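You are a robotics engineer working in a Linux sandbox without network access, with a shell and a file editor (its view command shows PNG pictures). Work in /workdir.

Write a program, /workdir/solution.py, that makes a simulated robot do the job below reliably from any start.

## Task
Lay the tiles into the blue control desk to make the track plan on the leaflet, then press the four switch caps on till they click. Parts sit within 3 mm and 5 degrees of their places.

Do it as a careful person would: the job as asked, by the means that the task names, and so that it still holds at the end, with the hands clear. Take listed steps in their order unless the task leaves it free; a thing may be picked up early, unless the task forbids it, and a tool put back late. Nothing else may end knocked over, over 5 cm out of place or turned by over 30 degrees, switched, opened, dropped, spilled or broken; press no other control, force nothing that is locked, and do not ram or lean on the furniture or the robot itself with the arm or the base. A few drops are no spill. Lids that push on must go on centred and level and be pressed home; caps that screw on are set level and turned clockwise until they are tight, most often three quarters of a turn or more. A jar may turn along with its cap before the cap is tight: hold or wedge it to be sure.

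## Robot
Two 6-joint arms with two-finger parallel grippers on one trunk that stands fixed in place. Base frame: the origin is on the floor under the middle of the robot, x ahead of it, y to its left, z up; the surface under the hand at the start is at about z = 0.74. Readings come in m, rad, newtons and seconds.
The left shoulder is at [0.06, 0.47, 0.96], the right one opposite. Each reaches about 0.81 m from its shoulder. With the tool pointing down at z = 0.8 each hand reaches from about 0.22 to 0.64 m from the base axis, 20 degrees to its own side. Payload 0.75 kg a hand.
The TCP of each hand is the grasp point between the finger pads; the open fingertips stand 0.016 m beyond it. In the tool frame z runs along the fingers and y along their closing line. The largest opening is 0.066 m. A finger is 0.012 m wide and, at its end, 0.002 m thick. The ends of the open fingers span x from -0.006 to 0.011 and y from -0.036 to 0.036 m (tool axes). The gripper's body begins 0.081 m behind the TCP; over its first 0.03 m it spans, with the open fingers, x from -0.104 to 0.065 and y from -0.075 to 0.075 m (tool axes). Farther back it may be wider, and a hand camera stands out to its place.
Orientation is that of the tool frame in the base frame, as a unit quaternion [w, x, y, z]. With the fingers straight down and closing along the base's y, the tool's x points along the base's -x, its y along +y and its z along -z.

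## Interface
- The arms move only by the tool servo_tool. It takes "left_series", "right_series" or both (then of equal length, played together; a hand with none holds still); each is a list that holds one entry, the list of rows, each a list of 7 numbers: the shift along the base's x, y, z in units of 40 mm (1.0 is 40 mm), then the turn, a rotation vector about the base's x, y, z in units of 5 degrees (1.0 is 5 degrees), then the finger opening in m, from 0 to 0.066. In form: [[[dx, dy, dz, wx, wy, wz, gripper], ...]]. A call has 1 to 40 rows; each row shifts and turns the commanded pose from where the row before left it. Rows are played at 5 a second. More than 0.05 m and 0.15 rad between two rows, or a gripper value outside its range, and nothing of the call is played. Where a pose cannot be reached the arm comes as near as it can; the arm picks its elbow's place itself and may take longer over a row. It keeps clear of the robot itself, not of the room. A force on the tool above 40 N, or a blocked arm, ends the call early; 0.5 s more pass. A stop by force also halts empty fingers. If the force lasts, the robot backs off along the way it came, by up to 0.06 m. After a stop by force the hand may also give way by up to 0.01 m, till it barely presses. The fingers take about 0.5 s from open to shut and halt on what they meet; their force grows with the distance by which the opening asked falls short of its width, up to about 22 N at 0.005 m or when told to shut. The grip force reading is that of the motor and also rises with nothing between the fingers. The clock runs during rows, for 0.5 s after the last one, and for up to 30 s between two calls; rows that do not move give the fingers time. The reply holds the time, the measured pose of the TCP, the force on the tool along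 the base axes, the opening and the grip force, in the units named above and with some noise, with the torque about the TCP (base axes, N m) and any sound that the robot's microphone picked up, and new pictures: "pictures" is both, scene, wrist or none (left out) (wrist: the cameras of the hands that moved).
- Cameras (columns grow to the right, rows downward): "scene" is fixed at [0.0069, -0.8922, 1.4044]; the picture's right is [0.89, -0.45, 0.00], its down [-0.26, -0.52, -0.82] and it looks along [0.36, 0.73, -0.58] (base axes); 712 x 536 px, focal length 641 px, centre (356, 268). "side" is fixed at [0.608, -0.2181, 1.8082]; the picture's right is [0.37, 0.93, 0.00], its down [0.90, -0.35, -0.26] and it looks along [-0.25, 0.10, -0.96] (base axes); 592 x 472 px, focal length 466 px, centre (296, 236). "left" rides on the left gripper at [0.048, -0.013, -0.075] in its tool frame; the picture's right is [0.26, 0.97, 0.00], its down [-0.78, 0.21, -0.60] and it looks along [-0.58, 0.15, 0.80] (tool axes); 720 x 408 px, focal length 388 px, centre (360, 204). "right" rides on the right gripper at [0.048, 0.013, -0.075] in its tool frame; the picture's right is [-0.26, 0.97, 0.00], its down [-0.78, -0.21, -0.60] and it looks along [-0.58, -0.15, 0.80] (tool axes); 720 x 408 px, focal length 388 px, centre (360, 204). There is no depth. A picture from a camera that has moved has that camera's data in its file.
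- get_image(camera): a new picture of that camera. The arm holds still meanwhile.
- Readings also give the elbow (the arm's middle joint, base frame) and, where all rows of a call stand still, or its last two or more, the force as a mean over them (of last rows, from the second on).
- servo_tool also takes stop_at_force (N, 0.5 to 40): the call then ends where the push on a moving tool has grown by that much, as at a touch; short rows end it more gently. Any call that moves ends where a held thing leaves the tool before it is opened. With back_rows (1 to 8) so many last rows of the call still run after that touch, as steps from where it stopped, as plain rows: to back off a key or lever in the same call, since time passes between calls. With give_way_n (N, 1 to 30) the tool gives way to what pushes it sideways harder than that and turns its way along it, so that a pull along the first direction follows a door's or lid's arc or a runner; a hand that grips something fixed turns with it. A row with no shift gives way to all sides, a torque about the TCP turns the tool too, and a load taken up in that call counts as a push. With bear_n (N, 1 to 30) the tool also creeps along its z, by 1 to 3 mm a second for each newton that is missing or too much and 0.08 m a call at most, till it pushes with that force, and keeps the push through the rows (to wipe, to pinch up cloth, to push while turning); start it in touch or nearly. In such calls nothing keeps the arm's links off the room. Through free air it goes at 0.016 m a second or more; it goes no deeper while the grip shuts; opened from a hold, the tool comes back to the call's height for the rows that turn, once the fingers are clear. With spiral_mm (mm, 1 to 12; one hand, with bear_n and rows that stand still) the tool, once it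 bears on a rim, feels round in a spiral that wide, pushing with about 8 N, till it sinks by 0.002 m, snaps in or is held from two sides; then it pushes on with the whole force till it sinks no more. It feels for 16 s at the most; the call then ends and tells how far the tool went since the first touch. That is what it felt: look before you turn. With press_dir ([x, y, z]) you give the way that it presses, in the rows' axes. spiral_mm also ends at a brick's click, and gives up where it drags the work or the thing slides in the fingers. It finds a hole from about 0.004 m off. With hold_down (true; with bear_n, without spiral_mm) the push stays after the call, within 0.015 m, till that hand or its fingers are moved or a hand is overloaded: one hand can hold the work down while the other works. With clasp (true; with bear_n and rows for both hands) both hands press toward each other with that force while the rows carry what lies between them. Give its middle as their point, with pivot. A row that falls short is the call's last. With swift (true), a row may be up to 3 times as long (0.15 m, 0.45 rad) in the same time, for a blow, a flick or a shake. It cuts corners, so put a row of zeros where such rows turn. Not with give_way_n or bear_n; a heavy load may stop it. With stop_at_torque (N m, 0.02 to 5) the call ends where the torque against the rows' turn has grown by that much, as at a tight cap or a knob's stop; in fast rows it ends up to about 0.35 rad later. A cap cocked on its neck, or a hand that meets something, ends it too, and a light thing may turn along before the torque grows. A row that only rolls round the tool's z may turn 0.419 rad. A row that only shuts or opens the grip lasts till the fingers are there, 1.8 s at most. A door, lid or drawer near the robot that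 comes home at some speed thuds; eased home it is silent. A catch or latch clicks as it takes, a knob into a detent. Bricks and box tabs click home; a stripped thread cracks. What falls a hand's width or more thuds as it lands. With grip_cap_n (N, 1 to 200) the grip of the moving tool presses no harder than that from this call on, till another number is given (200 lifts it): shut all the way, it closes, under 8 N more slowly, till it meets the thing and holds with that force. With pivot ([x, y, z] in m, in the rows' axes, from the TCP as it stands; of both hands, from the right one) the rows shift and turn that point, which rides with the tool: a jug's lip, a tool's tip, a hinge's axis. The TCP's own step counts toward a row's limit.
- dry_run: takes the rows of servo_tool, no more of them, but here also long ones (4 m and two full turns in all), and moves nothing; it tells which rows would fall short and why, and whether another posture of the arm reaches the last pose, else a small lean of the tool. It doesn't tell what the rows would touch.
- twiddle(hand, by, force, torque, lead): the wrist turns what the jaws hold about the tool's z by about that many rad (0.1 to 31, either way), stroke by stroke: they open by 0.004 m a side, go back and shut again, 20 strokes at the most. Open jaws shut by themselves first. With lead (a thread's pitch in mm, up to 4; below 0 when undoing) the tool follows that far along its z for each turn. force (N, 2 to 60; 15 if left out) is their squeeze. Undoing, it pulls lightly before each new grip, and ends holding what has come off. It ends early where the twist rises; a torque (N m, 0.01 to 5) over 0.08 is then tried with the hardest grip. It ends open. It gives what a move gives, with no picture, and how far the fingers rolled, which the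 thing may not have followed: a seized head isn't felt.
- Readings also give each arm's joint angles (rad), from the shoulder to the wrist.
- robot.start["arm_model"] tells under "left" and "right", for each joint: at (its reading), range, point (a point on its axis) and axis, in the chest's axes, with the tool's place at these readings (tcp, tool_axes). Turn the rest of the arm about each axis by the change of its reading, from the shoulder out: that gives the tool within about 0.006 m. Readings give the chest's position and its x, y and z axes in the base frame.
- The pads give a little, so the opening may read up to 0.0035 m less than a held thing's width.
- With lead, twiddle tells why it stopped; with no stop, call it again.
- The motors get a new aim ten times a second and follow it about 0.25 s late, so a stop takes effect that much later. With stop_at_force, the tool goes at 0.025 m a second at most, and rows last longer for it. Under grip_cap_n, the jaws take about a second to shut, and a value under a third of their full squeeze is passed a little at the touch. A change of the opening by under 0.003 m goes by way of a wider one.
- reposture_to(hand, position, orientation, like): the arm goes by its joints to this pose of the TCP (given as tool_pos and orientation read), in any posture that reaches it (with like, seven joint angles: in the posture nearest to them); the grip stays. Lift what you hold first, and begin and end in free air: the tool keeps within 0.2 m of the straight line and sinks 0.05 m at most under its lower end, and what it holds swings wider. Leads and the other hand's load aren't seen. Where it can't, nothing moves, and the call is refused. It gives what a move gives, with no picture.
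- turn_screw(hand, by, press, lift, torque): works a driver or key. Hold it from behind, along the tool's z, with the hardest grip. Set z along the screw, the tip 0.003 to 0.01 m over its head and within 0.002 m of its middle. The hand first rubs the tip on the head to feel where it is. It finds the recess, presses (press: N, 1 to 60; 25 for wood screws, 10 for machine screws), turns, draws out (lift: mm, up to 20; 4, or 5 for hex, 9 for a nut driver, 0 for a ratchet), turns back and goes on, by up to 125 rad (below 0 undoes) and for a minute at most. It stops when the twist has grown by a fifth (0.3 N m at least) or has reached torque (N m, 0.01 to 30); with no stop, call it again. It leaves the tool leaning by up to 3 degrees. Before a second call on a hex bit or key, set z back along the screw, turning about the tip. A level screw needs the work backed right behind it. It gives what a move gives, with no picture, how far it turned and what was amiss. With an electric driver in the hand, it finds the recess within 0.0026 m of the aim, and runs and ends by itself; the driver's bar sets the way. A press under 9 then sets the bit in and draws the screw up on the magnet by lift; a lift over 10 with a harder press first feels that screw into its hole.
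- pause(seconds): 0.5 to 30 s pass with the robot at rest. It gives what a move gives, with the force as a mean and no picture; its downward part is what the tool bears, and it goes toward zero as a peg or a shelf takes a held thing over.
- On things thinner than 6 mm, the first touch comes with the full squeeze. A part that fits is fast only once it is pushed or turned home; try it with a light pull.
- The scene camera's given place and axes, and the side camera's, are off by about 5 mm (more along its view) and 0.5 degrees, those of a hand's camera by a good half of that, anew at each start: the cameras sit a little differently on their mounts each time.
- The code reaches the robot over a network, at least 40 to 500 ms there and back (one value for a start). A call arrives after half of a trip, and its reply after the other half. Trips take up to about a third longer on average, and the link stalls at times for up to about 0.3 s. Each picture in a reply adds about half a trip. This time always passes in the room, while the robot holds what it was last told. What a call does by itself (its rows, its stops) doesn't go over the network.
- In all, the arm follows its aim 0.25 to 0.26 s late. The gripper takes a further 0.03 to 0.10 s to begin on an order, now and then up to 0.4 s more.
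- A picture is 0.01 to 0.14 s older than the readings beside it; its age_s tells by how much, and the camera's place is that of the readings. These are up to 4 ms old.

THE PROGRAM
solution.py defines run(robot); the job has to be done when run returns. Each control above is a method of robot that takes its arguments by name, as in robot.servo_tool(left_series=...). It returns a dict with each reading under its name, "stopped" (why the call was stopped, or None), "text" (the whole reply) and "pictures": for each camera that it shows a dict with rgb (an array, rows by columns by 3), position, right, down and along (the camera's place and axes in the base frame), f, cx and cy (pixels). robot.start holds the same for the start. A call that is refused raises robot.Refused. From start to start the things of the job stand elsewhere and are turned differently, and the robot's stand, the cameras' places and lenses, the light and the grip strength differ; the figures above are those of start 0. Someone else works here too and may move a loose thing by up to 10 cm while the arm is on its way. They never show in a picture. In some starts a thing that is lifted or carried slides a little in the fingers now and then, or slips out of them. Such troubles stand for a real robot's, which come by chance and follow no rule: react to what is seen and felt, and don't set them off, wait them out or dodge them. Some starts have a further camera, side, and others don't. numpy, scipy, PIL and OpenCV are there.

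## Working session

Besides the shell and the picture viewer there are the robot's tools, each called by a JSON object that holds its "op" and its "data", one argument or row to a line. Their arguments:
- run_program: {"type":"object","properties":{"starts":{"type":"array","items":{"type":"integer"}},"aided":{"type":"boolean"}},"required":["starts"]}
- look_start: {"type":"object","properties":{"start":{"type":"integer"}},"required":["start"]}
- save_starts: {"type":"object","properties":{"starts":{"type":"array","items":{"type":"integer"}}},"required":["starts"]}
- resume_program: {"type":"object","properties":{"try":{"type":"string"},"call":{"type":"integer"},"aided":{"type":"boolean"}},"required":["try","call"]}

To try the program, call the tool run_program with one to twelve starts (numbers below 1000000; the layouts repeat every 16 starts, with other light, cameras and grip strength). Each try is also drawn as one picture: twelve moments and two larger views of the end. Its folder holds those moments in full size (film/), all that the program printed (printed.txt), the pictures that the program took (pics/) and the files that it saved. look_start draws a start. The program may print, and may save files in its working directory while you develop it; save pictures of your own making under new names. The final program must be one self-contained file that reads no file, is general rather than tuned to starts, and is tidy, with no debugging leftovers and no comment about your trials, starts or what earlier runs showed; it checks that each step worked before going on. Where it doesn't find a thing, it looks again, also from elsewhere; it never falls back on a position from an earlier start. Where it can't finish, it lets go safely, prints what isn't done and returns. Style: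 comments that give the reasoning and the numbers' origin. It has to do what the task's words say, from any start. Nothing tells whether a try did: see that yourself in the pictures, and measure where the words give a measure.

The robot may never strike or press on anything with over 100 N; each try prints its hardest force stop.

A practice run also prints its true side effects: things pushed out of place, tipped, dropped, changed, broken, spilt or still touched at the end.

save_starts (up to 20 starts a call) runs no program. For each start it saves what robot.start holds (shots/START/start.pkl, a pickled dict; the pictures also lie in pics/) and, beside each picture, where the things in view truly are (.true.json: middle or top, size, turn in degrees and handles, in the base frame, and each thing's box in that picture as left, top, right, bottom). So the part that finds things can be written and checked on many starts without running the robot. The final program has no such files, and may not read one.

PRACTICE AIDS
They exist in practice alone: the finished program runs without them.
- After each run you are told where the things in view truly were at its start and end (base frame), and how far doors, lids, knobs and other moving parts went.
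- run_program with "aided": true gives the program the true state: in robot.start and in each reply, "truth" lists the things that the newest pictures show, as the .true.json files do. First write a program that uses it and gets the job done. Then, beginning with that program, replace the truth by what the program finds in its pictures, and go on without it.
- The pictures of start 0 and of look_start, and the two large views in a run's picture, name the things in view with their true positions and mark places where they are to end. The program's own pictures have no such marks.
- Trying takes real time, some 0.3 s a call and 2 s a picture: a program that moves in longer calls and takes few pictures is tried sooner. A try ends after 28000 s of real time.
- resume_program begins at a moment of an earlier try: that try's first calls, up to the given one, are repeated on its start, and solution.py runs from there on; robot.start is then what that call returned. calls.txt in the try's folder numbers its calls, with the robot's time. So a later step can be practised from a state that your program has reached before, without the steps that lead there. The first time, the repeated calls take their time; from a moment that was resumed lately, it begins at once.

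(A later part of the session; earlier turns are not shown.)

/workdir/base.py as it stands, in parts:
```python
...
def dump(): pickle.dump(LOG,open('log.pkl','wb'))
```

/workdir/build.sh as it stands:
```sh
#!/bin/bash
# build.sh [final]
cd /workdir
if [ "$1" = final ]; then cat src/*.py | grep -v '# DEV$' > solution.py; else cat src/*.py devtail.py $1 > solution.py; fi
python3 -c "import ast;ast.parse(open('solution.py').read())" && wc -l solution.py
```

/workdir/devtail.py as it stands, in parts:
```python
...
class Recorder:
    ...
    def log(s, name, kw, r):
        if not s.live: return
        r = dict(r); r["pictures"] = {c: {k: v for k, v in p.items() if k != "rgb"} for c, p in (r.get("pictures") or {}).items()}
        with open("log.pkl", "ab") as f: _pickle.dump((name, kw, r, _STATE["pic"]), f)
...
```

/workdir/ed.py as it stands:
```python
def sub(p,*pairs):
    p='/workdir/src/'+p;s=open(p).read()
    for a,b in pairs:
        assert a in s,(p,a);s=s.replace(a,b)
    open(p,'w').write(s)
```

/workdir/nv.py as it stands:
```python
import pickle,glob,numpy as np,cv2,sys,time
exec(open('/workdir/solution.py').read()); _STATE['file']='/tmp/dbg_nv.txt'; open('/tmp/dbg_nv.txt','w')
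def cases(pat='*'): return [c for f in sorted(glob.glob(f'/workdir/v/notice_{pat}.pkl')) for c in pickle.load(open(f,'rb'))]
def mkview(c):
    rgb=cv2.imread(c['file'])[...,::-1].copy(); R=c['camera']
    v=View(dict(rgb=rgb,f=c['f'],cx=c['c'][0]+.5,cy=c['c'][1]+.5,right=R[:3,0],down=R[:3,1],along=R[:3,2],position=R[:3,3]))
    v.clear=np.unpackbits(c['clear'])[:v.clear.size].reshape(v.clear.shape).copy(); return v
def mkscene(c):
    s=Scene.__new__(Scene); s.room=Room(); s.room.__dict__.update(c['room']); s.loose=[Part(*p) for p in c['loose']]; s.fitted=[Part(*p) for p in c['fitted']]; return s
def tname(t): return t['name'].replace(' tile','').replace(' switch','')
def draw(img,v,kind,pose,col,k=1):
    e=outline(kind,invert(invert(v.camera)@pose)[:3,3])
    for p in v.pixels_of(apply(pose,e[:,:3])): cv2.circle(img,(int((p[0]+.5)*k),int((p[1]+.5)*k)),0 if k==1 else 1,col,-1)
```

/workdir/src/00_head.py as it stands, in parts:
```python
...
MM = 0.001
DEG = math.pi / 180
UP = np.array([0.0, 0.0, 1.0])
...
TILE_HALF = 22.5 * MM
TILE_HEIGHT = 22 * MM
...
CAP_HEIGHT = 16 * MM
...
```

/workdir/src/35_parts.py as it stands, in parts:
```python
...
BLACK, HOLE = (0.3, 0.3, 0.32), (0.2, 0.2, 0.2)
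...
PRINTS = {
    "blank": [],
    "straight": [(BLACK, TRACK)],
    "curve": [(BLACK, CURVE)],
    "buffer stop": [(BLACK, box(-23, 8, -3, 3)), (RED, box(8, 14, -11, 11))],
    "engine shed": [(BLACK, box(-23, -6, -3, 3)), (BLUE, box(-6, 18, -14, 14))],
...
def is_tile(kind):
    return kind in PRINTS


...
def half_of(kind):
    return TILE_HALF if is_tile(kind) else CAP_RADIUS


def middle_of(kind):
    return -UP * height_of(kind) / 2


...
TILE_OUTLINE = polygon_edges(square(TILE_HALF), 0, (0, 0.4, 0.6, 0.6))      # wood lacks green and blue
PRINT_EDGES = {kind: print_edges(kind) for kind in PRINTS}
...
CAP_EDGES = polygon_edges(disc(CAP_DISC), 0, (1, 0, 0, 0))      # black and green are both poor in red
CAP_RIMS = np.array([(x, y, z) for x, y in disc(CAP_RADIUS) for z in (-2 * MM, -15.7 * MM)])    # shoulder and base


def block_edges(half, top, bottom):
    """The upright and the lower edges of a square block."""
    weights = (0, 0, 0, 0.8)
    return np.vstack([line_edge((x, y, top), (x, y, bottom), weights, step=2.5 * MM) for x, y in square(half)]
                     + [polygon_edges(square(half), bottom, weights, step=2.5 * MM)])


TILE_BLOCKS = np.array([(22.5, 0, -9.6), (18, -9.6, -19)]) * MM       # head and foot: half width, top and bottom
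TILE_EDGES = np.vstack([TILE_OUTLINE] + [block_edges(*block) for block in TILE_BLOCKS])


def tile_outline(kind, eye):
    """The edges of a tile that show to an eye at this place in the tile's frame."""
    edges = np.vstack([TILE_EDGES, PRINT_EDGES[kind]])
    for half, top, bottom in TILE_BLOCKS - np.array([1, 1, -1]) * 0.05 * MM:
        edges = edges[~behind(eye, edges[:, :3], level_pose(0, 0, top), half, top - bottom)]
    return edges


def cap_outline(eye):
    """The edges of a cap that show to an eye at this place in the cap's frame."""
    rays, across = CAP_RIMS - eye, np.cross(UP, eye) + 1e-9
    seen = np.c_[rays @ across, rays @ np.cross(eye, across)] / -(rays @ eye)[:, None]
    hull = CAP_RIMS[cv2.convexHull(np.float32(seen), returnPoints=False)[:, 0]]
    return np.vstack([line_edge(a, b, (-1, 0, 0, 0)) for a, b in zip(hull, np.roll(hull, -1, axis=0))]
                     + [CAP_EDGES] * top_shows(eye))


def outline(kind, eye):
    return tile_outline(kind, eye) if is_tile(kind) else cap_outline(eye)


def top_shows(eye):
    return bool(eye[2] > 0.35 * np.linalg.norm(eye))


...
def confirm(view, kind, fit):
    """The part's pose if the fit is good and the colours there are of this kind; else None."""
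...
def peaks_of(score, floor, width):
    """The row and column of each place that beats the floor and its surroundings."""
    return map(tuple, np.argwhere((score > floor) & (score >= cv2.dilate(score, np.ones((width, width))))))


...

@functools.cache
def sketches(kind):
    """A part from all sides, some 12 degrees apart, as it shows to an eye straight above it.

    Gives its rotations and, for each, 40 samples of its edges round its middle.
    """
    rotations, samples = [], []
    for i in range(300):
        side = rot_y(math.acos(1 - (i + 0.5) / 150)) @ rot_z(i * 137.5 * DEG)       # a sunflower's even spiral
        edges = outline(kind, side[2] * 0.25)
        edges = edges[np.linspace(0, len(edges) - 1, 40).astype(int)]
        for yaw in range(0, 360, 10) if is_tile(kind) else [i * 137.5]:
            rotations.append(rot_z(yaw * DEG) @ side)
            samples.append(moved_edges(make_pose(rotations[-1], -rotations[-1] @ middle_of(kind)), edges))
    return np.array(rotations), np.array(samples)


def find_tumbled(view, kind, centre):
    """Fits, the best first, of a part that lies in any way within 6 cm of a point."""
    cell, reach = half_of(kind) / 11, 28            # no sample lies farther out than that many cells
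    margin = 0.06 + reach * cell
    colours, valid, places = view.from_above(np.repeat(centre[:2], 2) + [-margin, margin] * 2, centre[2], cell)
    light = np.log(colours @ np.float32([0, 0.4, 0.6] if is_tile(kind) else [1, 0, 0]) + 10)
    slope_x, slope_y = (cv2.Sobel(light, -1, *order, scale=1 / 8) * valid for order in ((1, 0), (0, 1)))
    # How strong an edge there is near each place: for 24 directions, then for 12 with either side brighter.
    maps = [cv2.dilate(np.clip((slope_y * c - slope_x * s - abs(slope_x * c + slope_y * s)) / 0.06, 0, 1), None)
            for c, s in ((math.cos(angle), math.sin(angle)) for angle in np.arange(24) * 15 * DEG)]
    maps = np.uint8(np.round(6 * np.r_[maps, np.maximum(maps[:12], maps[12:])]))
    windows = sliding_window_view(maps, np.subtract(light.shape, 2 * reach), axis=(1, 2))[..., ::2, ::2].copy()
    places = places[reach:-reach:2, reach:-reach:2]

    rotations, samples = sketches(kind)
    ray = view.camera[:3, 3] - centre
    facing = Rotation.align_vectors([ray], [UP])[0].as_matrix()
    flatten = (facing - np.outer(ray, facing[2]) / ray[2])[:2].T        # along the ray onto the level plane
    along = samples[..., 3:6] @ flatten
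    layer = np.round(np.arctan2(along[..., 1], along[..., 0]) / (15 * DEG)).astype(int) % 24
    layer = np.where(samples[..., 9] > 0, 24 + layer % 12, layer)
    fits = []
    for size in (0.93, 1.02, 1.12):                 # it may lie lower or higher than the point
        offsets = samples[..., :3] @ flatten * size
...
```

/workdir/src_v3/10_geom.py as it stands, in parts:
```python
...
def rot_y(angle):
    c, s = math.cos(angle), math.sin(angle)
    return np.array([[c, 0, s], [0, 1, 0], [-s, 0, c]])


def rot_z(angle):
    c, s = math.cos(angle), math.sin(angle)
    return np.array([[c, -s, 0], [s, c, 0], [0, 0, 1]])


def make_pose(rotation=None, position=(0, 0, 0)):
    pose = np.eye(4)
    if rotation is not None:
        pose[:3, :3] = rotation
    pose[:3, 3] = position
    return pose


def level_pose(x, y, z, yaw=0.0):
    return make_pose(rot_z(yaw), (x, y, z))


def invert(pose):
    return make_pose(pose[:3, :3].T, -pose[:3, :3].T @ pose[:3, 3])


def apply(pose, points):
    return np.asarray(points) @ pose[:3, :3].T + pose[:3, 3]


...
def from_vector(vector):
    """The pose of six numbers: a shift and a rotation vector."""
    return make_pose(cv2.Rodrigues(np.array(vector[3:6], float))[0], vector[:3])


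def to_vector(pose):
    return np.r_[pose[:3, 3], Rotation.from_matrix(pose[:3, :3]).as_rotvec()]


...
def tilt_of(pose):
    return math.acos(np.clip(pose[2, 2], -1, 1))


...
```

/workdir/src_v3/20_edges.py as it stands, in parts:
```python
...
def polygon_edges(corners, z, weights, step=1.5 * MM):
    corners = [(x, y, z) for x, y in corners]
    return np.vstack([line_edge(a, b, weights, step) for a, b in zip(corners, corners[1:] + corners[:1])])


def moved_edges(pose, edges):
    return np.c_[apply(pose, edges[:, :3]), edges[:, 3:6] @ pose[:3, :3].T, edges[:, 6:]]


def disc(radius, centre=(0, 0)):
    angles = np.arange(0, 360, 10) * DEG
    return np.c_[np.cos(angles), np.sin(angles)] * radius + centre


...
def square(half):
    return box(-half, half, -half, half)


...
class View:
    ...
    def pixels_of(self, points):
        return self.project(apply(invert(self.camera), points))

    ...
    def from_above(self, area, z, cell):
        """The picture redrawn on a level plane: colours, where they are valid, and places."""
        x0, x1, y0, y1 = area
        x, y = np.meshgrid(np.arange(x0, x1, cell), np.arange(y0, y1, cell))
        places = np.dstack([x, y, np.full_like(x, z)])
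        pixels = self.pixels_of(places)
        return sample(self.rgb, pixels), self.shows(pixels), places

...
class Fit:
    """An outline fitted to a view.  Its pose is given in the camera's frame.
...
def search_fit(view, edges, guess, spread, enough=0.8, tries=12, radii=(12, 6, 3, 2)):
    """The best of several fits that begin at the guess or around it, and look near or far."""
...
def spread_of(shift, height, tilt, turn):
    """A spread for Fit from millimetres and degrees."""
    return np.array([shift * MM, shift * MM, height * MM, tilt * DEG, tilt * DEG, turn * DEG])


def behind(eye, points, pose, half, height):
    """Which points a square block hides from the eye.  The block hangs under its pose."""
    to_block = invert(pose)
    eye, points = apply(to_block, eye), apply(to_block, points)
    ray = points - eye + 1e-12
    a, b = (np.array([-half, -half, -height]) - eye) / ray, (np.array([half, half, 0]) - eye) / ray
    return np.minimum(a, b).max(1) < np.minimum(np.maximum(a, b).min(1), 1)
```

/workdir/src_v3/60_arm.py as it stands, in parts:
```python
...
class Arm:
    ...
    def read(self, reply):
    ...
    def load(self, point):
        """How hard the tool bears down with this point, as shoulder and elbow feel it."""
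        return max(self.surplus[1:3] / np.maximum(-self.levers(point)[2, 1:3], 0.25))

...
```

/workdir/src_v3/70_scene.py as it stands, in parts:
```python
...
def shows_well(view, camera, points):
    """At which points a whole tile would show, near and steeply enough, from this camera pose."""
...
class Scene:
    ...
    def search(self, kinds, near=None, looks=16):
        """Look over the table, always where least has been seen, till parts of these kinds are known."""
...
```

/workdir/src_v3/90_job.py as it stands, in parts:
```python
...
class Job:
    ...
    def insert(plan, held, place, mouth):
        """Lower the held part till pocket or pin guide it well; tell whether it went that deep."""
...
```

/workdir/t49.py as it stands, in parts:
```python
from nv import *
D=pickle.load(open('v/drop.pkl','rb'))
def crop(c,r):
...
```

View /workdir/v/m.png

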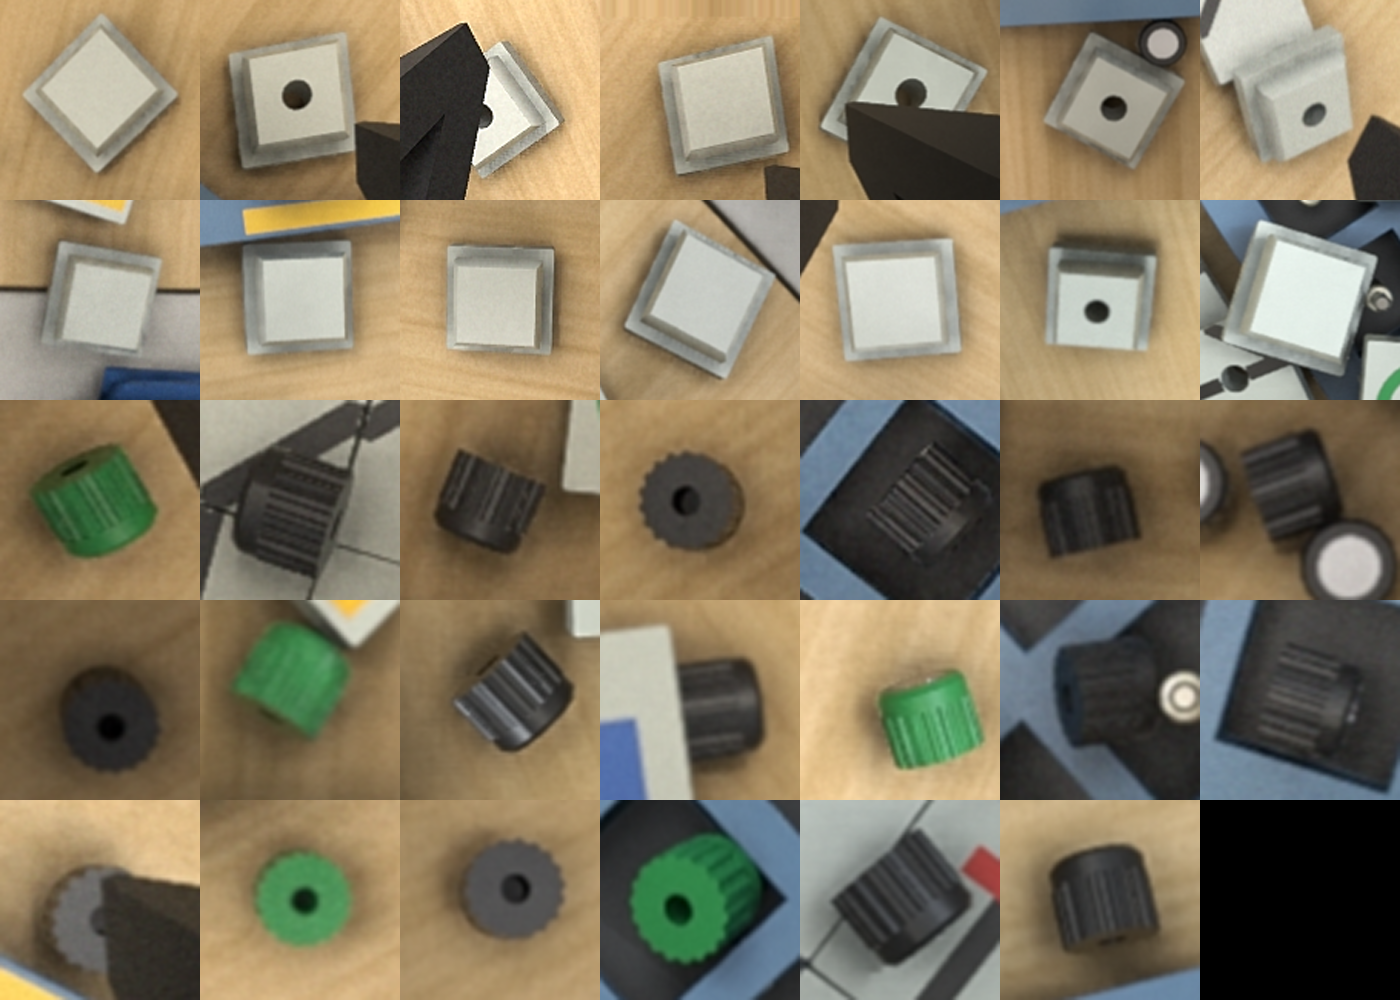

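```bash
cd /workdir && cat > /tmp/e3.py <<'E'
import sys; sys.path.insert(0,'/workdir')
from ed import sub
s=open('/workdir/src/35_parts.py').read()
def between(a,b): return s[s.index(a):s.index(b)] if b else s[s.index(a):]
sub('35_parts.py',
(between('CAP_RIMS = ','\n\ndef block_edges'),
'''CAP_BORE = polygon_edges(disc(3 * MM), -CAP_HEIGHT, (0.5, 1, 0.5, 0))
CAP_RIMS = np.array([(x, y, z) for radius, z in ((8, -0.4), (9.4, -2), (10, -5), (10, -15.8))    # from top to base
                     for x, y in disc(radius)]) * MM
'''),
(between('TILE_BLOCKS = ','\n\ndef cap_outline'),
'''TILE_BLOCKS = np.array([(22.5, 0, -9.6), (18, -9.6, -19)]) * MM       # head and foot: half width, top and bottom
TILE_EDGES = np.vstack([TILE_OUTLINE] + [block_edges(*block) for block in TILE_BLOCKS])
TILE_UNDERSIDE = np.vstack([polygon_edges(square(TILE_HALF), 0, (0, 0, 0, 0.8), step=2.5 * MM),
                            block_edges(*TILE_BLOCKS[0]),
                            polygon_edges(square(16 * MM), -TILE_HEIGHT, (-0.3, -0.4, -0.3, 0.3))])
TILE_BORE = polygon_edges(disc(5.7 * MM), -TILE_HEIGHT, (0.3, 0.4, 0.3, 0))


def tile_outline(kind, eye):
    """The edges of a tile that show to an eye at this place in the tile's frame."""
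    if eye[2] > -TILE_HEIGHT:
        edges = np.vstack([TILE_EDGES, PRINT_EDGES[kind]])
    else:
        edges = np.vstack([TILE_UNDERSIDE] + [TILE_BORE for ink, _ in PRINTS[kind] if ink == HOLE])
    for half, top, bottom in TILE_BLOCKS - np.array([1, 1, -1]) * 0.05 * MM:
        edges = edges[~behind(eye, edges[:, :3], level_pose(0, 0, top), half, top - bottom)]
    return edges
'''),
('[CAP_EDGES] * top_shows(eye))','[CAP_EDGES] * top_shows(eye) + [CAP_BORE] * top_shows(-eye))'),
(between('@functools.cache',None),
'''@functools.cache
def sketches(kind, side):
    """A part as it shows to an eye straight above it, from its upper side (1) or its lower (-1).

    Gives rotations some 12 degrees apart and, for each, 40 samples of its edges round its middle.
    """
    rotations, samples = [], []
    for i in range(100 if is_tile(kind) else 150):      # seen edge on, a tile is like too many other things
        lean = rot_y(math.acos(side * (1 - (i + 0.5) / 150))) @ rot_z(i * 137.5 * DEG)      # a sunflower's spiral
        edges = outline(kind, lean[2] * 0.25)
        edges = edges[np.linspace(0, len(edges) - 1, 40).astype(int)]
        for yaw in range(0, 360, 10) if is_tile(kind) else [i * 137.5]:
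            rotations.append(rot_z(yaw * DEG) @ lean)
            samples.append(moved_edges(centred(kind, rotations[-1]), edges))
    return np.array(rotations), np.array(samples)


def centred(kind, rotation, middle=0):
    """The pose of a part that is turned so and has its middle there."""
    return make_pose(rotation, middle - rotation @ middle_of(kind))


def find_tumbled(view, kind, centre):
    """Rough poses of what may be a part that lies in any way within 6 cm of a point."""
    cell, reach = half_of(kind) / 11, 28            # no sample lies farther out than that many cells
    margin = 0.06 + reach * cell
    colours, valid, places = view.from_above(np.repeat(centre[:2], 2) + [-margin, margin] * 2, centre[2], cell)
    light = np.log(colours @ np.float32([0, 0.4, 0.6] if is_tile(kind) else [1, 0, 0]) + 10)
    slope_x, slope_y = (cv2.Sobel(light, -1, *order, scale=1 / 8) * valid for order in ((1, 0), (0, 1)))
    # How strong an edge there is near each place: for 24 directions, then for 12 with either side brighter.
    maps = [cv2.dilate(np.clip((slope_y * c - slope_x * s - abs(slope_x * c + slope_y * s)) / 0.08, 0, 1), None)
            for c, s in ((math.cos(angle), math.sin(angle)) for angle in np.arange(24) * 15 * DEG)]
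    maps = np.uint8(np.round(6 * np.r_[maps, np.maximum(maps[:12], maps[12:])]))
    windows = sliding_window_view(maps, np.subtract(light.shape, 2 * reach), axis=(1, 2))[..., ::2, ::2].copy()
    places = places[reach:-reach:2, reach:-reach:2]

    ray = view.camera[:3, 3] - centre
    facing = Rotation.align_vectors([ray], [UP])[0].as_matrix()
    flatten = (facing - np.outer(ray, facing[2]) / ray[2])[:2].T        # along the ray onto the level plane
    for side, size in itertools.product((1, -1), (0.93, 1.02, 1.12)):   # it may lie lower or higher than the point
        rotations, samples = sketches(kind, side)
        offsets, along = samples[..., :3] @ flatten * size, samples[..., 3:6] @ flatten
        layer = np.round(np.arctan2(along[..., 1], along[..., 0]) / (15 * DEG)).astype(int) % 24
        layer = np.where(samples[..., 9] > 0.5, 24 + layer % 12, layer)
        steps = np.clip(np.round(offsets / cell).astype(int), -reach, reach) + reach
        scores = sum(windows[layer[:, i], steps[:, i, 1], steps[:, i, 0]] for i in range(40))
        best = cv2.blur(scores.max(0) / 240, (2, 2))
        for row, column in sorted(peaks_of(best, 0.55, 5), key=best.__getitem__)[-6:]:
            for i in np.argsort(scores[:, row, column])[-4:]:
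                rough = to_vector(invert(view.camera) @ make_pose(facing, places[row, column]))
                pixels = view.pixels_of(places[row, column] + np.c_[offsets[i], np.zeros(40)])
                turn, shift = cv2.solvePnPRefineLM(samples[i, :, :3].copy(), (pixels - view.centre) / view.focal,
                                                   np.eye(3), None, rough[3:, None].copy(), rough[:3, None].copy())
                yield view.camera @ from_vector(np.r_[shift, turn][:, 0]) @ centred(kind, rotations[i])
'''))
sub('35_parts.py',('best = cv2.blur(scores.max(0) / 240, (2, 2))','best = cv2.GaussianBlur(scores.max(0) / 240, (3, 3), 0.5)'))
E
python3 /tmp/e3.py && ./build.sh && cat > t50.py <<'E'
"""stage 1: rough guesses for the drop set"""
from nv import *
D=pickle.load(open('v/drop.pkl','rb')); out={}
rnd=np.random.default_rng(0)
for i,c in list(enumerate(D))[int(sys.argv[1])::2]:
    v=mkview(c); mid=np.array(c['t']['centre'])
    if not shows_well(v,v.camera,mid[None])[0]: continue
    out[i]=list(find_tumbled(v,c['kind'],np.r_[mid[:2]+rnd.uniform(-.045,.045,2),.762]))
pickle.dump(out,open(f'/tmp/rough{sys.argv[1]}.pkl','wb'))
E
export OMP_NUM_THREADS=1 OPENBLAS_NUM_THREADS=1; time (python3 t50.py 0 & python3 t50.py 1; wait)
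cat > t51.py <<'E'
from nv import *
D=pickle.load(open('v/drop.pkl','rb')); R=pickle.load(open(f'/tmp/rough{sys.argv[1]}.pkl','rb')); out={}
def settle(kind,pose):
    if is_tile(kind): return pose
    return centred(kind,rot_z(math.atan2(pose[1,2],pose[0,2]))@rot_y(round(tilt_of(pose)/(90*DEG))*90*DEG),apply(pose,middle_of(kind)))
for i,G in R.items():
    c=D[i]; v=mkview(c); s=mkscene(c); kind=c['kind']; mid=np.array(c['t']['centre']); L=[]
    for pose in G:
        for sp,radii in ((spread_of(8,8,10,6),(7,4,3)),(spread_of(4,4,4,3),(3,2,2))):
            g=invert(v.camera)@settle(kind,pose); f=Fit(v,outline(kind,invert(g)[:3,3]),g,sp,radii); pose=v.camera@f.pose
        m=apply(pose,middle_of(kind))
        if f.quality<.55: continue
        ray=(mid-v.camera[:3,3]); ray/=np.linalg.norm(ray); e=m-mid
        L.append(dict(q=f.quality,vis=f.visible,count=f.count,pose=pose,ok=confirm(v,kind,f) is not None,top=top_shows(invert(f.pose)[:3,3]),z=m[2],side=np.linalg.norm(e-ray*(e@ray))*1000,depth=e@ray*1000,dt=tilt_of(pose)/DEG-c['t']['tilt'],
           known=min([np.linalg.norm(m-t['centre']) for t in c['truth'] if t['name'][-3:] in ('ile','cap') and np.linalg.norm(t['centre']-mid)>.004]+[1])))
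    out[i]=L
pickle.dump(out,open(f'/tmp/fine{sys.argv[1]}.pkl','wb'))
E
time (python3 t51.py 0 & python3 t51.py 1; wait)
cat > t52.py <<'E'
from nv import *
import collections
D=pickle.load(open('v/drop.pkl','rb')); F={**pickle.load(open('/tmp/fine0.pkl','rb')),**pickle.load(open('/tmp/fine1.pkl','rb'))}
st=collections.defaultdict(list); bad=[]
for i,L in sorted(F.items()):
    c=D[i]; t=c['t']; cls=('tile' if is_tile(c['kind']) else 'cap','up' if t['tilt']<4 else 'down' if t['tilt']>100 else 'side')
    if not is_tile(c['kind']) and .755<t['centre'][2]<.7735: continue
    L=[l for l in L if l['vis']>.75 and .735<l['z']<.80 and l['known']>.012]
    right=lambda l:l['side']<6 and abs(l['dt'])<(12 if is_tile(c['kind']) else 30)
    ok=sorted([l for l in L if l['ok']],key=lambda l:-l['q']-.15*l['top'])
    r='none' if not ok else 'right' if right(ok[0]) else 'wrong'
    st[cls].append((r,max([l['q'] for l in L if right(l)]+[0]),max([l['q'] for l in ok if not right(l)]+[0]),ok[0]['depth'] if r=='right' else np.nan))
    if r!='right': bad.append((i,ok[0] if ok else None))
np.set_printoptions(precision=2)
for k,L in sorted(st.items()): print(k,dict(collections.Counter(l[0] for l in L)),'q right',np.percentile([l[1] for l in L],[0,10,25,50]),'q wrong',np.percentile([l[2] for l in L],[50,75,90,100]),'depth',np.nanpercentile([l[3] for l in L],[0,25,75,100]).round())
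X=[]
for i,l in bad[:28]:
    c=D[i]; v=mkview(c); img=cv2.resize(cv2.imread(c['file']),None,fx=2,fy=2)
    if l: draw(img,v,c['kind'],l['pose'],(0,0,255),2)
    im=cv2.resize(cv2.getRectSubPix(img,(300,300) if is_tile(c['kind']) else (200,200),tuple(2*v.pixels_of(np.array(c['t']['centre'])))),(200,200),interpolation=cv2.INTER_AREA)
    cv2.putText(im,'%d %s'%(i,'%.2f %.0f'%(l['q'],l['side']) if l else ''),(2,14),0,.5,(255,0,255),1); X.append(im)
X+=[X[0]*0]*(-len(X)%7); cv2.imwrite('v/m.png',np.vstack([np.hstack(X[i:i+7]) for i in range(0,len(X),7)]))
E
python3 t52.py
```

```text
1917 solution.py
('cap', 'down') {'none': 6, 'right': 6} q right [0.   0.   0.   0.41] q wrong [0. 0. 0. 0.] depth [-13. -11.  -5.  -4.]
('cap', 'side') {'none': 26, 'wrong': 2} q right [0. 0. 0. 0.] q wrong [0.   0.   0.   0.81] depth [nan nan nan nan]
('cap', 'up') {'right': 34, 'wrong': 15, 'none': 2} q right [0.   0.   0.6  0.87] q wrong [0.   0.84 0.97 1.  ] depth [-12.  -8.  -4.  -1.]
('tile', 'down') {'none': 21, 'wrong': 1, 'right': 3} q right [0. 0. 0. 0.] q wrong [0.   0.   0.   0.69] depth [-4. -4. -1.  1.]
('tile', 'side') {'right': 17, 'none': 4, 'wrong': 6} q right [0.   0.   0.   0.86] q wrong [0.   0.31 0.95 1.  ] depth [-5. -2. -0.  1.]
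('tile', 'up') {'right': 66, 'wrong': 13, 'none': 3} q right [0.   0.   0.91 0.98] q wrong [0.   0.73 0.97 1.  ] depth [-3. -3. -0.  2.]
real	0m35.896s
user	1m1.045s
sys	0m7.379s

real	1m44.824s
user	3m25.673s
sys	0m1.292s
numpy/lib/_nanfunctions_impl.py:1406: RuntimeWarning: All-NaN slice encountered
  return _nanquantile_unchecked(
```

View /workdir/v/m.png

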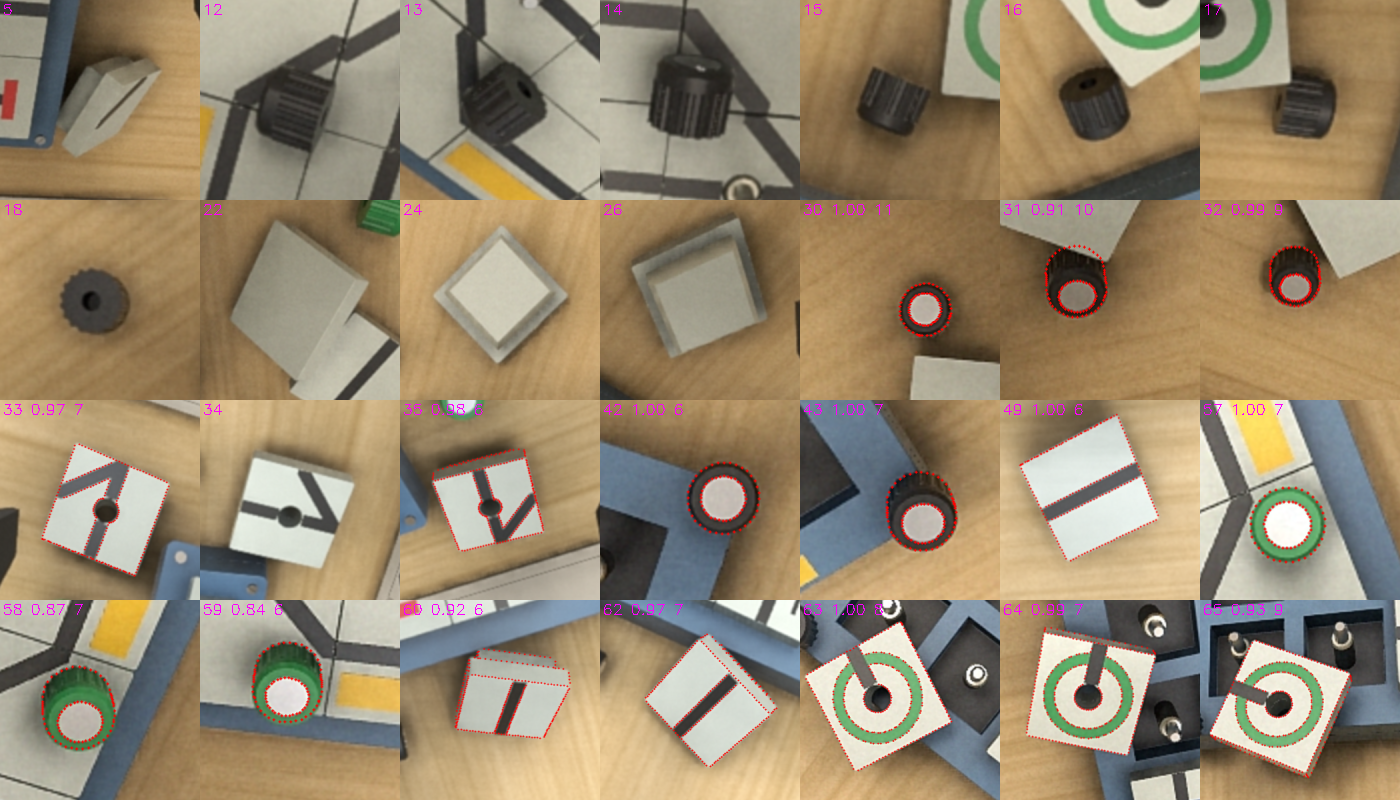

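```bash
cd /workdir && cat > t53.py <<'E'
from nv import *
D=pickle.load(open('v/drop.pkl','rb')); R={**pickle.load(open('/tmp/rough0.pkl','rb')),**pickle.load(open('/tmp/rough1.pkl','rb'))}
X=[]
I=[i for i in sorted(R) if is_tile(D[i]['kind']) and D[i]['t']['tilt']>170][:12:2]+[i for i in sorted(R) if not is_tile(D[i]['kind']) and D[i]['t']['tilt']>80 and D[i]['t']['centre'][2]<.755][::4][:6]
for i in I:
    c=D[i]; v=mkview(c); kind=c['kind']; mid=np.array(c['t']['centre']); fits=[]
    for yaw in range(0,90 if is_tile(kind) else 360,15):
        p=centred(kind,rot_z(yaw*DEG)@rot_y(c['t']['tilt']*DEG),mid); g=invert(v.camera)@p
        fits.append(search_fit(v,outline(kind,invert(g)[:3,3]),g,spread_of(5,5,2,5),enough=.95,tries=20))
    f=max(fits,key=lambda f:f.quality); P=v.camera@f.pose
    near=min(R[i],key=lambda g:np.linalg.norm(v.pixels_of(apply(g,middle_of(kind)))-v.pixels_of(apply(P,middle_of(kind))))+30*np.linalg.norm(g[:3,2]-P[:3,2]),default=None)
    img=cv2.resize(cv2.imread(c['file']),None,fx=6,fy=6,interpolation=cv2.INTER_CUBIC); draw(img,v,kind,P,(0,0,255),6)
    if near is not None: draw(img,v,kind,near,(255,255,0),6)
    r=int(f.pose[2,3]**-1*v.focal*half_of(kind)*6*3.8)
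    im=cv2.resize(cv2.getRectSubPix(img,(r,r),tuple(6*v.pixels_of(apply(P,middle_of(kind))))),(330,330),interpolation=cv2.INTER_AREA)
    cv2.putText(im,'%d q%.2f n%d'%(i,f.quality,len(R[i])),(2,14),0,.5,(255,0,255),1); X.append(im)
cv2.imwrite('v/m.png',np.vstack([np.hstack(X[i:i+4]) for i in range(0,12,4)]))
E
python3 t53.py
```

```text
(no output)
```

View /workdir/v/m.png

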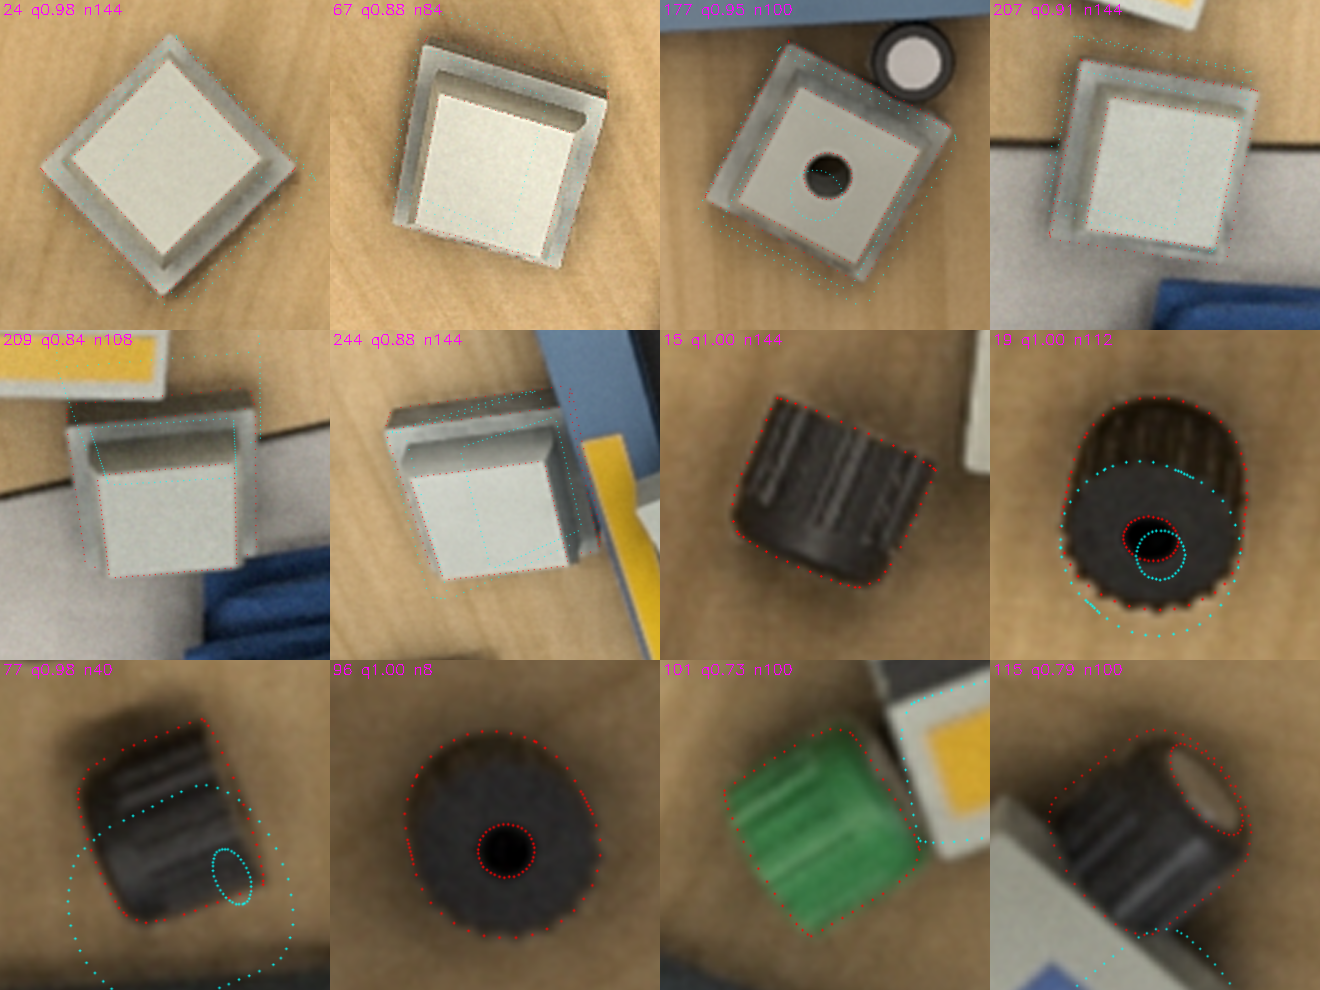

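```bash
cd /workdir && python3 - <<'E'
from ed import sub
sub('35_parts.py',('''        layer = np.round(np.arctan2(along[..., 1], along[..., 0]) / (15 * DEG)).astype(int) % 24
        layer = np.where(samples[..., 9] > 0.5, 24 + layer % 12, layer)
''','''        layer = np.round(np.arctan2(along[..., 1], along[..., 0]) / (15 * DEG)).astype(int)
        layer = np.where(samples[..., 9] > 0.5, 24 + layer % 12, (layer + 12 * (samples[..., 6:9] @ mix < 0)) % 24)
'''),('''    light = np.log(colours @ np.float32([0, 0.4, 0.6] if is_tile(kind) else [1, 0, 0]) + 10)
''','''    mix = np.float32([0, 0.2, 0.8] if is_tile(kind) else [1, 0, 0])
    light = np.log(colours @ mix + 10)
'''))
E
./build.sh; sed -i "s/l\['side'\]<6/l['side']<13/" t52.py; export OMP_NUM_THREADS=1 OPENBLAS_NUM_THREADS=1; ((python3 t50.py 0; python3 t51.py 0) & (python3 t50.py 1; python3 t51.py 1); wait); python3 t52.py 2>/dev/null
```

```text
1918 solution.py
('cap', 'down') {'right': 12} q right [0.81 0.96 0.98 1.  ] q wrong [0.   0.18 0.71 0.79] depth [-13.  -9.  -3.  -0.]
('cap', 'side') {'right': 25, 'wrong': 2, 'none': 1} q right [0.7  0.75 0.8  0.89] q wrong [0.  0.  0.  0.8] depth [-49. -11.  -6.   2.]
('cap', 'up') {'right': 51} q right [0.62 0.77 0.86 0.96] q wrong [0.   0.72 0.78 0.86] depth [-13.  -8.  -4.   2.]
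('tile', 'down') {'right': 25} q right [0.72 0.85 0.87 0.9 ] q wrong [0.   0.   0.7  0.73] depth [-5. -3. -1.  1.]
('tile', 'side') {'right': 22, 'none': 4, 'wrong': 1} q right [0.   0.   0.79 0.89] q wrong [0.   0.   0.26 0.86] depth [-10.  -2.  -0.   1.]
('tile', 'up') {'right': 82} q right [0.74 0.91 0.95 0.98] q wrong [0.   0.63 0.78 0.85] depth [-3. -2. -0.  3.]
```

View /workdir/v/m.png

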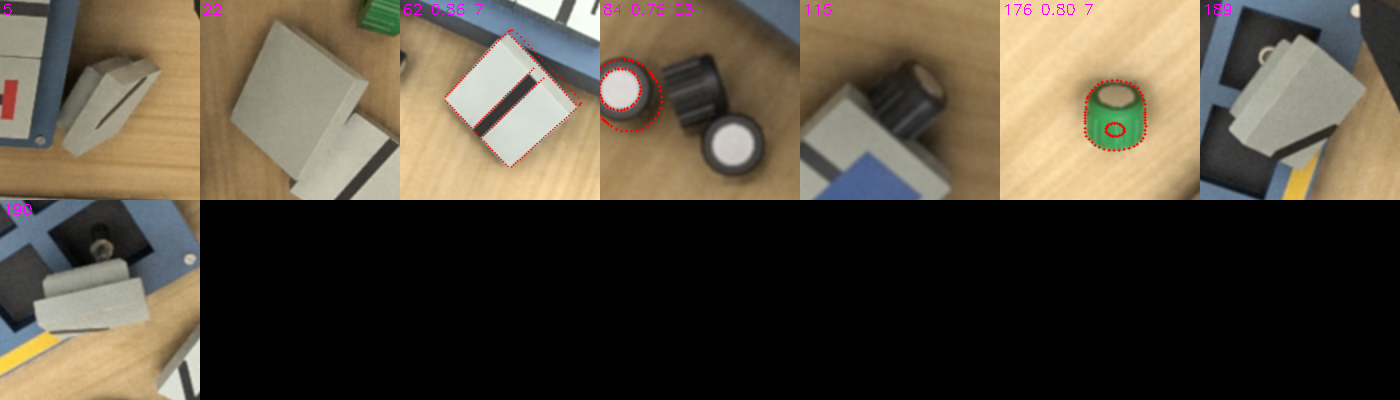

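```bash
cd /workdir
python3 - <<'E'
import glob,re
for f in sorted(glob.glob('runs/01[45]_start*/dbg.txt')):
    L=open(f).read().split('\n'); cur=None;kind=''
    for l in L:
        if 'carry' in l or '== step' in l or ' desk ' in l:
            if cur and len(cur)>2 and 'short 1.0' not in cur[1]: print(' '.join(cur))
            cur=None
            if 'carry' in l: kind=re.search('carry (.*) choice',l)[1]
        if 'lowered: short' in l: cur=[f[5:-8].replace('_start','/')+' '+l.split()[0]+' '+kind,re.search(r'short.*?\]',l)[0]]
        elif 'lowered: left' in l and cur: cur.append('>'+re.search(r'\[.*?\]',l)[0])
E
```

```text
014/14 c176 curve short 4.5 left 4.7 [0.8 0.4 9.2] >[ 0.3 -0.1  4.3]
014/14 c466 turntable short 6.8 left 3.2 [-0.2  0.3  9.9] >[0.2 0.6 9.6] >[-0.   0.4  9.2] >[0.  0.4 9.1] >[ 1.4 -0.7  6.4]
014/15 c292 blank short 3.8 left 5.0 [ 0.5 -0.4  8.8] >[-0.5  0.7  4.4]
014/15 c458 black cap short 2.5 left 7.1 [-0.5  2.   9.6] >[-3.2  3.4  9.9] >[-5.9  3.6 10.1] >[-8.7  6.5  9.5] >[-9.6  7.7  1.2]
014/15 c539 black cap short 2.5 left 7.3 [0.3 2.5 9.8] >[-0.3  5.8  9.7] >[-2.9  8.3  9.7] >[-1.5  8.8  9.9] >[-1.5  8.2  9.6]
014/7 c464 mirrored points short 7.5 left 2.1 [-1.1  0.6  9.5] >[-1.1  0.7  9.6] >[-1.3  0.8  9.6] >[-1.7  1.7  9.5]
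014/7 c683 black cap short 2.5 left 7.3 [-0.3 -2.4  9.8] >[-0.2 -5.7 10.2] >[ 0.2 -7.4 10.1] >[-0.1 -8.7 10.1] >[ -0.1 -10.1  10.1]
014/7 c702 black cap short 2.5 left 7.8 [ 0.9 -2.4 10.3] >[-0.8 -3.2 10.4] >[-0.9 -3.3 10.3] >[-1.1 -3.3 10.4] >[-1.1 -4.3 10.3]
014/8 c63 buffer stop short 3.0 left 5.7 [ 0.8 -1.   8.7] >[ 2.2 -2.4 10.5] >[ 2.3 -2.4 10.7] >[ 5.1 -5.5 11.6] >[ 8.1 -6.6 11.4]
014/8 c605 black cap short 2.5 left 8.0 [-1.1  2.7 10.5] >[-3.6  4.3 10.4] >[-6.   6.7 10.7] >[-7.9  9.4  7.3] >[-8.7 12.2  2.3]
015/0 c128 curve short 3.8 left 5.5 [-0.4  0.1  9.2] >[ 0.2 -0.6  3.8]
015/1 c67 buffer stop short 4.5 left 4.0 [ 0.6 -0.7  8.5] >[ 4.4 -3.7 11.6] >[ 4.9 -3.8 11.4] >[ 8.5 -5.5 11.4] >[10.2 -7.3 11.3]
015/9 c109 curve short 3.0 left 7.1 [ 2.   1.3 10.1] >[ 2.1  1.3 10.3] >[ 5.1  1.6 11.4] >[ 8.8  1.6 11.7] >[10.1  0.4 11.6]
015/9 c179 engine shed short 3.8 left 6.4 [ 0.   0.7 10.2] >[ 0.8 -0.7  9.9] >[-0.2 -0.7  3.5]
```

```bash
cd /workdir && python3 - <<'E'
import glob,re,numpy as np
rows=[]
for f in sorted(glob.glob('runs/01[45]_start*/dbg.txt')):
    L=[l for l in open(f).read().split('\n') if not re.search('nudge|travel|arrived',l)]
    for i,l in enumerate(L):
        if 'lowered' in l and ' desk ' in L[i+1] and 'measure' in L[i+2] and 'cap' not in L[i+2]:
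            v=[float(x) for x in re.search(r'\[(.*?)\]',l)[1].split()]
            nxt=next((m for m in L[i+3:] if '== step' in m or 'survey' in m or 'plan' in m),'0')
            rows.append((v[2],np.hypot(*v[:2]),f[5:-8],l.split()[0],L[i+2][-42:],nxt.split('s ',1)[1][:32]))
print(len(rows))
for r in sorted(rows)[::-1][:14]: print('%.1f %.1f'%r[:2],*r[2:])
E
grep -c 'PRESS 6 ' runs/01[45]_start*/dbg.txt | paste -s
```

```text
78
11.2 1.6 014_start7 c521 , 0.946] [-0.3  0.  -0.1] [ 0.3 -0.4  0.1] == step straight 0
10.8 0.9 014_start15 c315 , 0.889] [-0.2  0.3  0.4] [-0.2 -0.1  0.1] == step straight 0
10.8 0.6 015_start0 c232 , 0.872] [ 0.1 -0.4  0.2] [-0.2 -0.1 -0.4] == step points 0
10.7 1.4 015_start12 c420 , 0.922] [-0.3  0.   0.8] [-0.4 -0.3 -0.1] plan black cap right like 10 gri
10.5 0.9 014_start7 c421 151, 0.948] [0.2 0.  0.1] [-0.1  0.5  0.3] == step mirrored points 0
10.2 1.9 014_start7 c238 , 0.949] [-0.2 -0.   0.1] [-0.5  0.  -0.1] == step points 0
10.2 1.1 015_start12 c370 7, 0.94] [-0.2  0.  -0.3] [-0.3  0.2  0. ] == step straight 0
10.2 1.1 014_start14 c369 , 0.955] [-0.4 -0.3  0.5] [-0.1 -0.2 -0.2] == step blank 0
10.0 0.9 014_start14 c416 , 0.998] [ 0.1 -0.2 -0.6] [-0.1 -0.5  0.2] == step straight 0
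9.9 1.3 014_start8 c409 152, 0.869] [0.1 0.2 0.1] [ 0.3 -0.1 -0.1] == step straight 0
9.8 1.6 014_start14 c627 , 0.966] [-0.1  0.3 -0.2] [ 0.8 -0.1 -0.1]   survey 0.99 988 [-0.1  0.   0.
9.7 1.3 014_start7 c586 , 0.943] [ 0.1 -0.4  0.9] [ 0.2 -0.2 -0.1]   survey 0.99 1309 [0.3 0.3 0.3]
9.5 2.4 014_start7 c474 162, 0.951] [-0.6 -0.2  0.7] [0.3 0.1 0.3] == step blank 0
9.4 0.4 014_start8 c309 , 0.841] [-0.2  0.1  0.3] [-0.1  0.1  0. ] == step mirrored points 0
runs/014_start14/dbg.txt:0	runs/014_start15/dbg.txt:0	runs/014_start7/dbg.txt:1	runs/014_start8/dbg.txt:0	runs/015_start0/dbg.txt:0	runs/015_start1/dbg.txt:0	runs/015_start12/dbg.txt:0	runs/015_start13/dbg.txt:0	runs/015_start4/dbg.txt:0	runs/015_start5/dbg.txt:0	runs/015_start6/dbg.txt:0	runs/015_start9/dbg.txt:0
```

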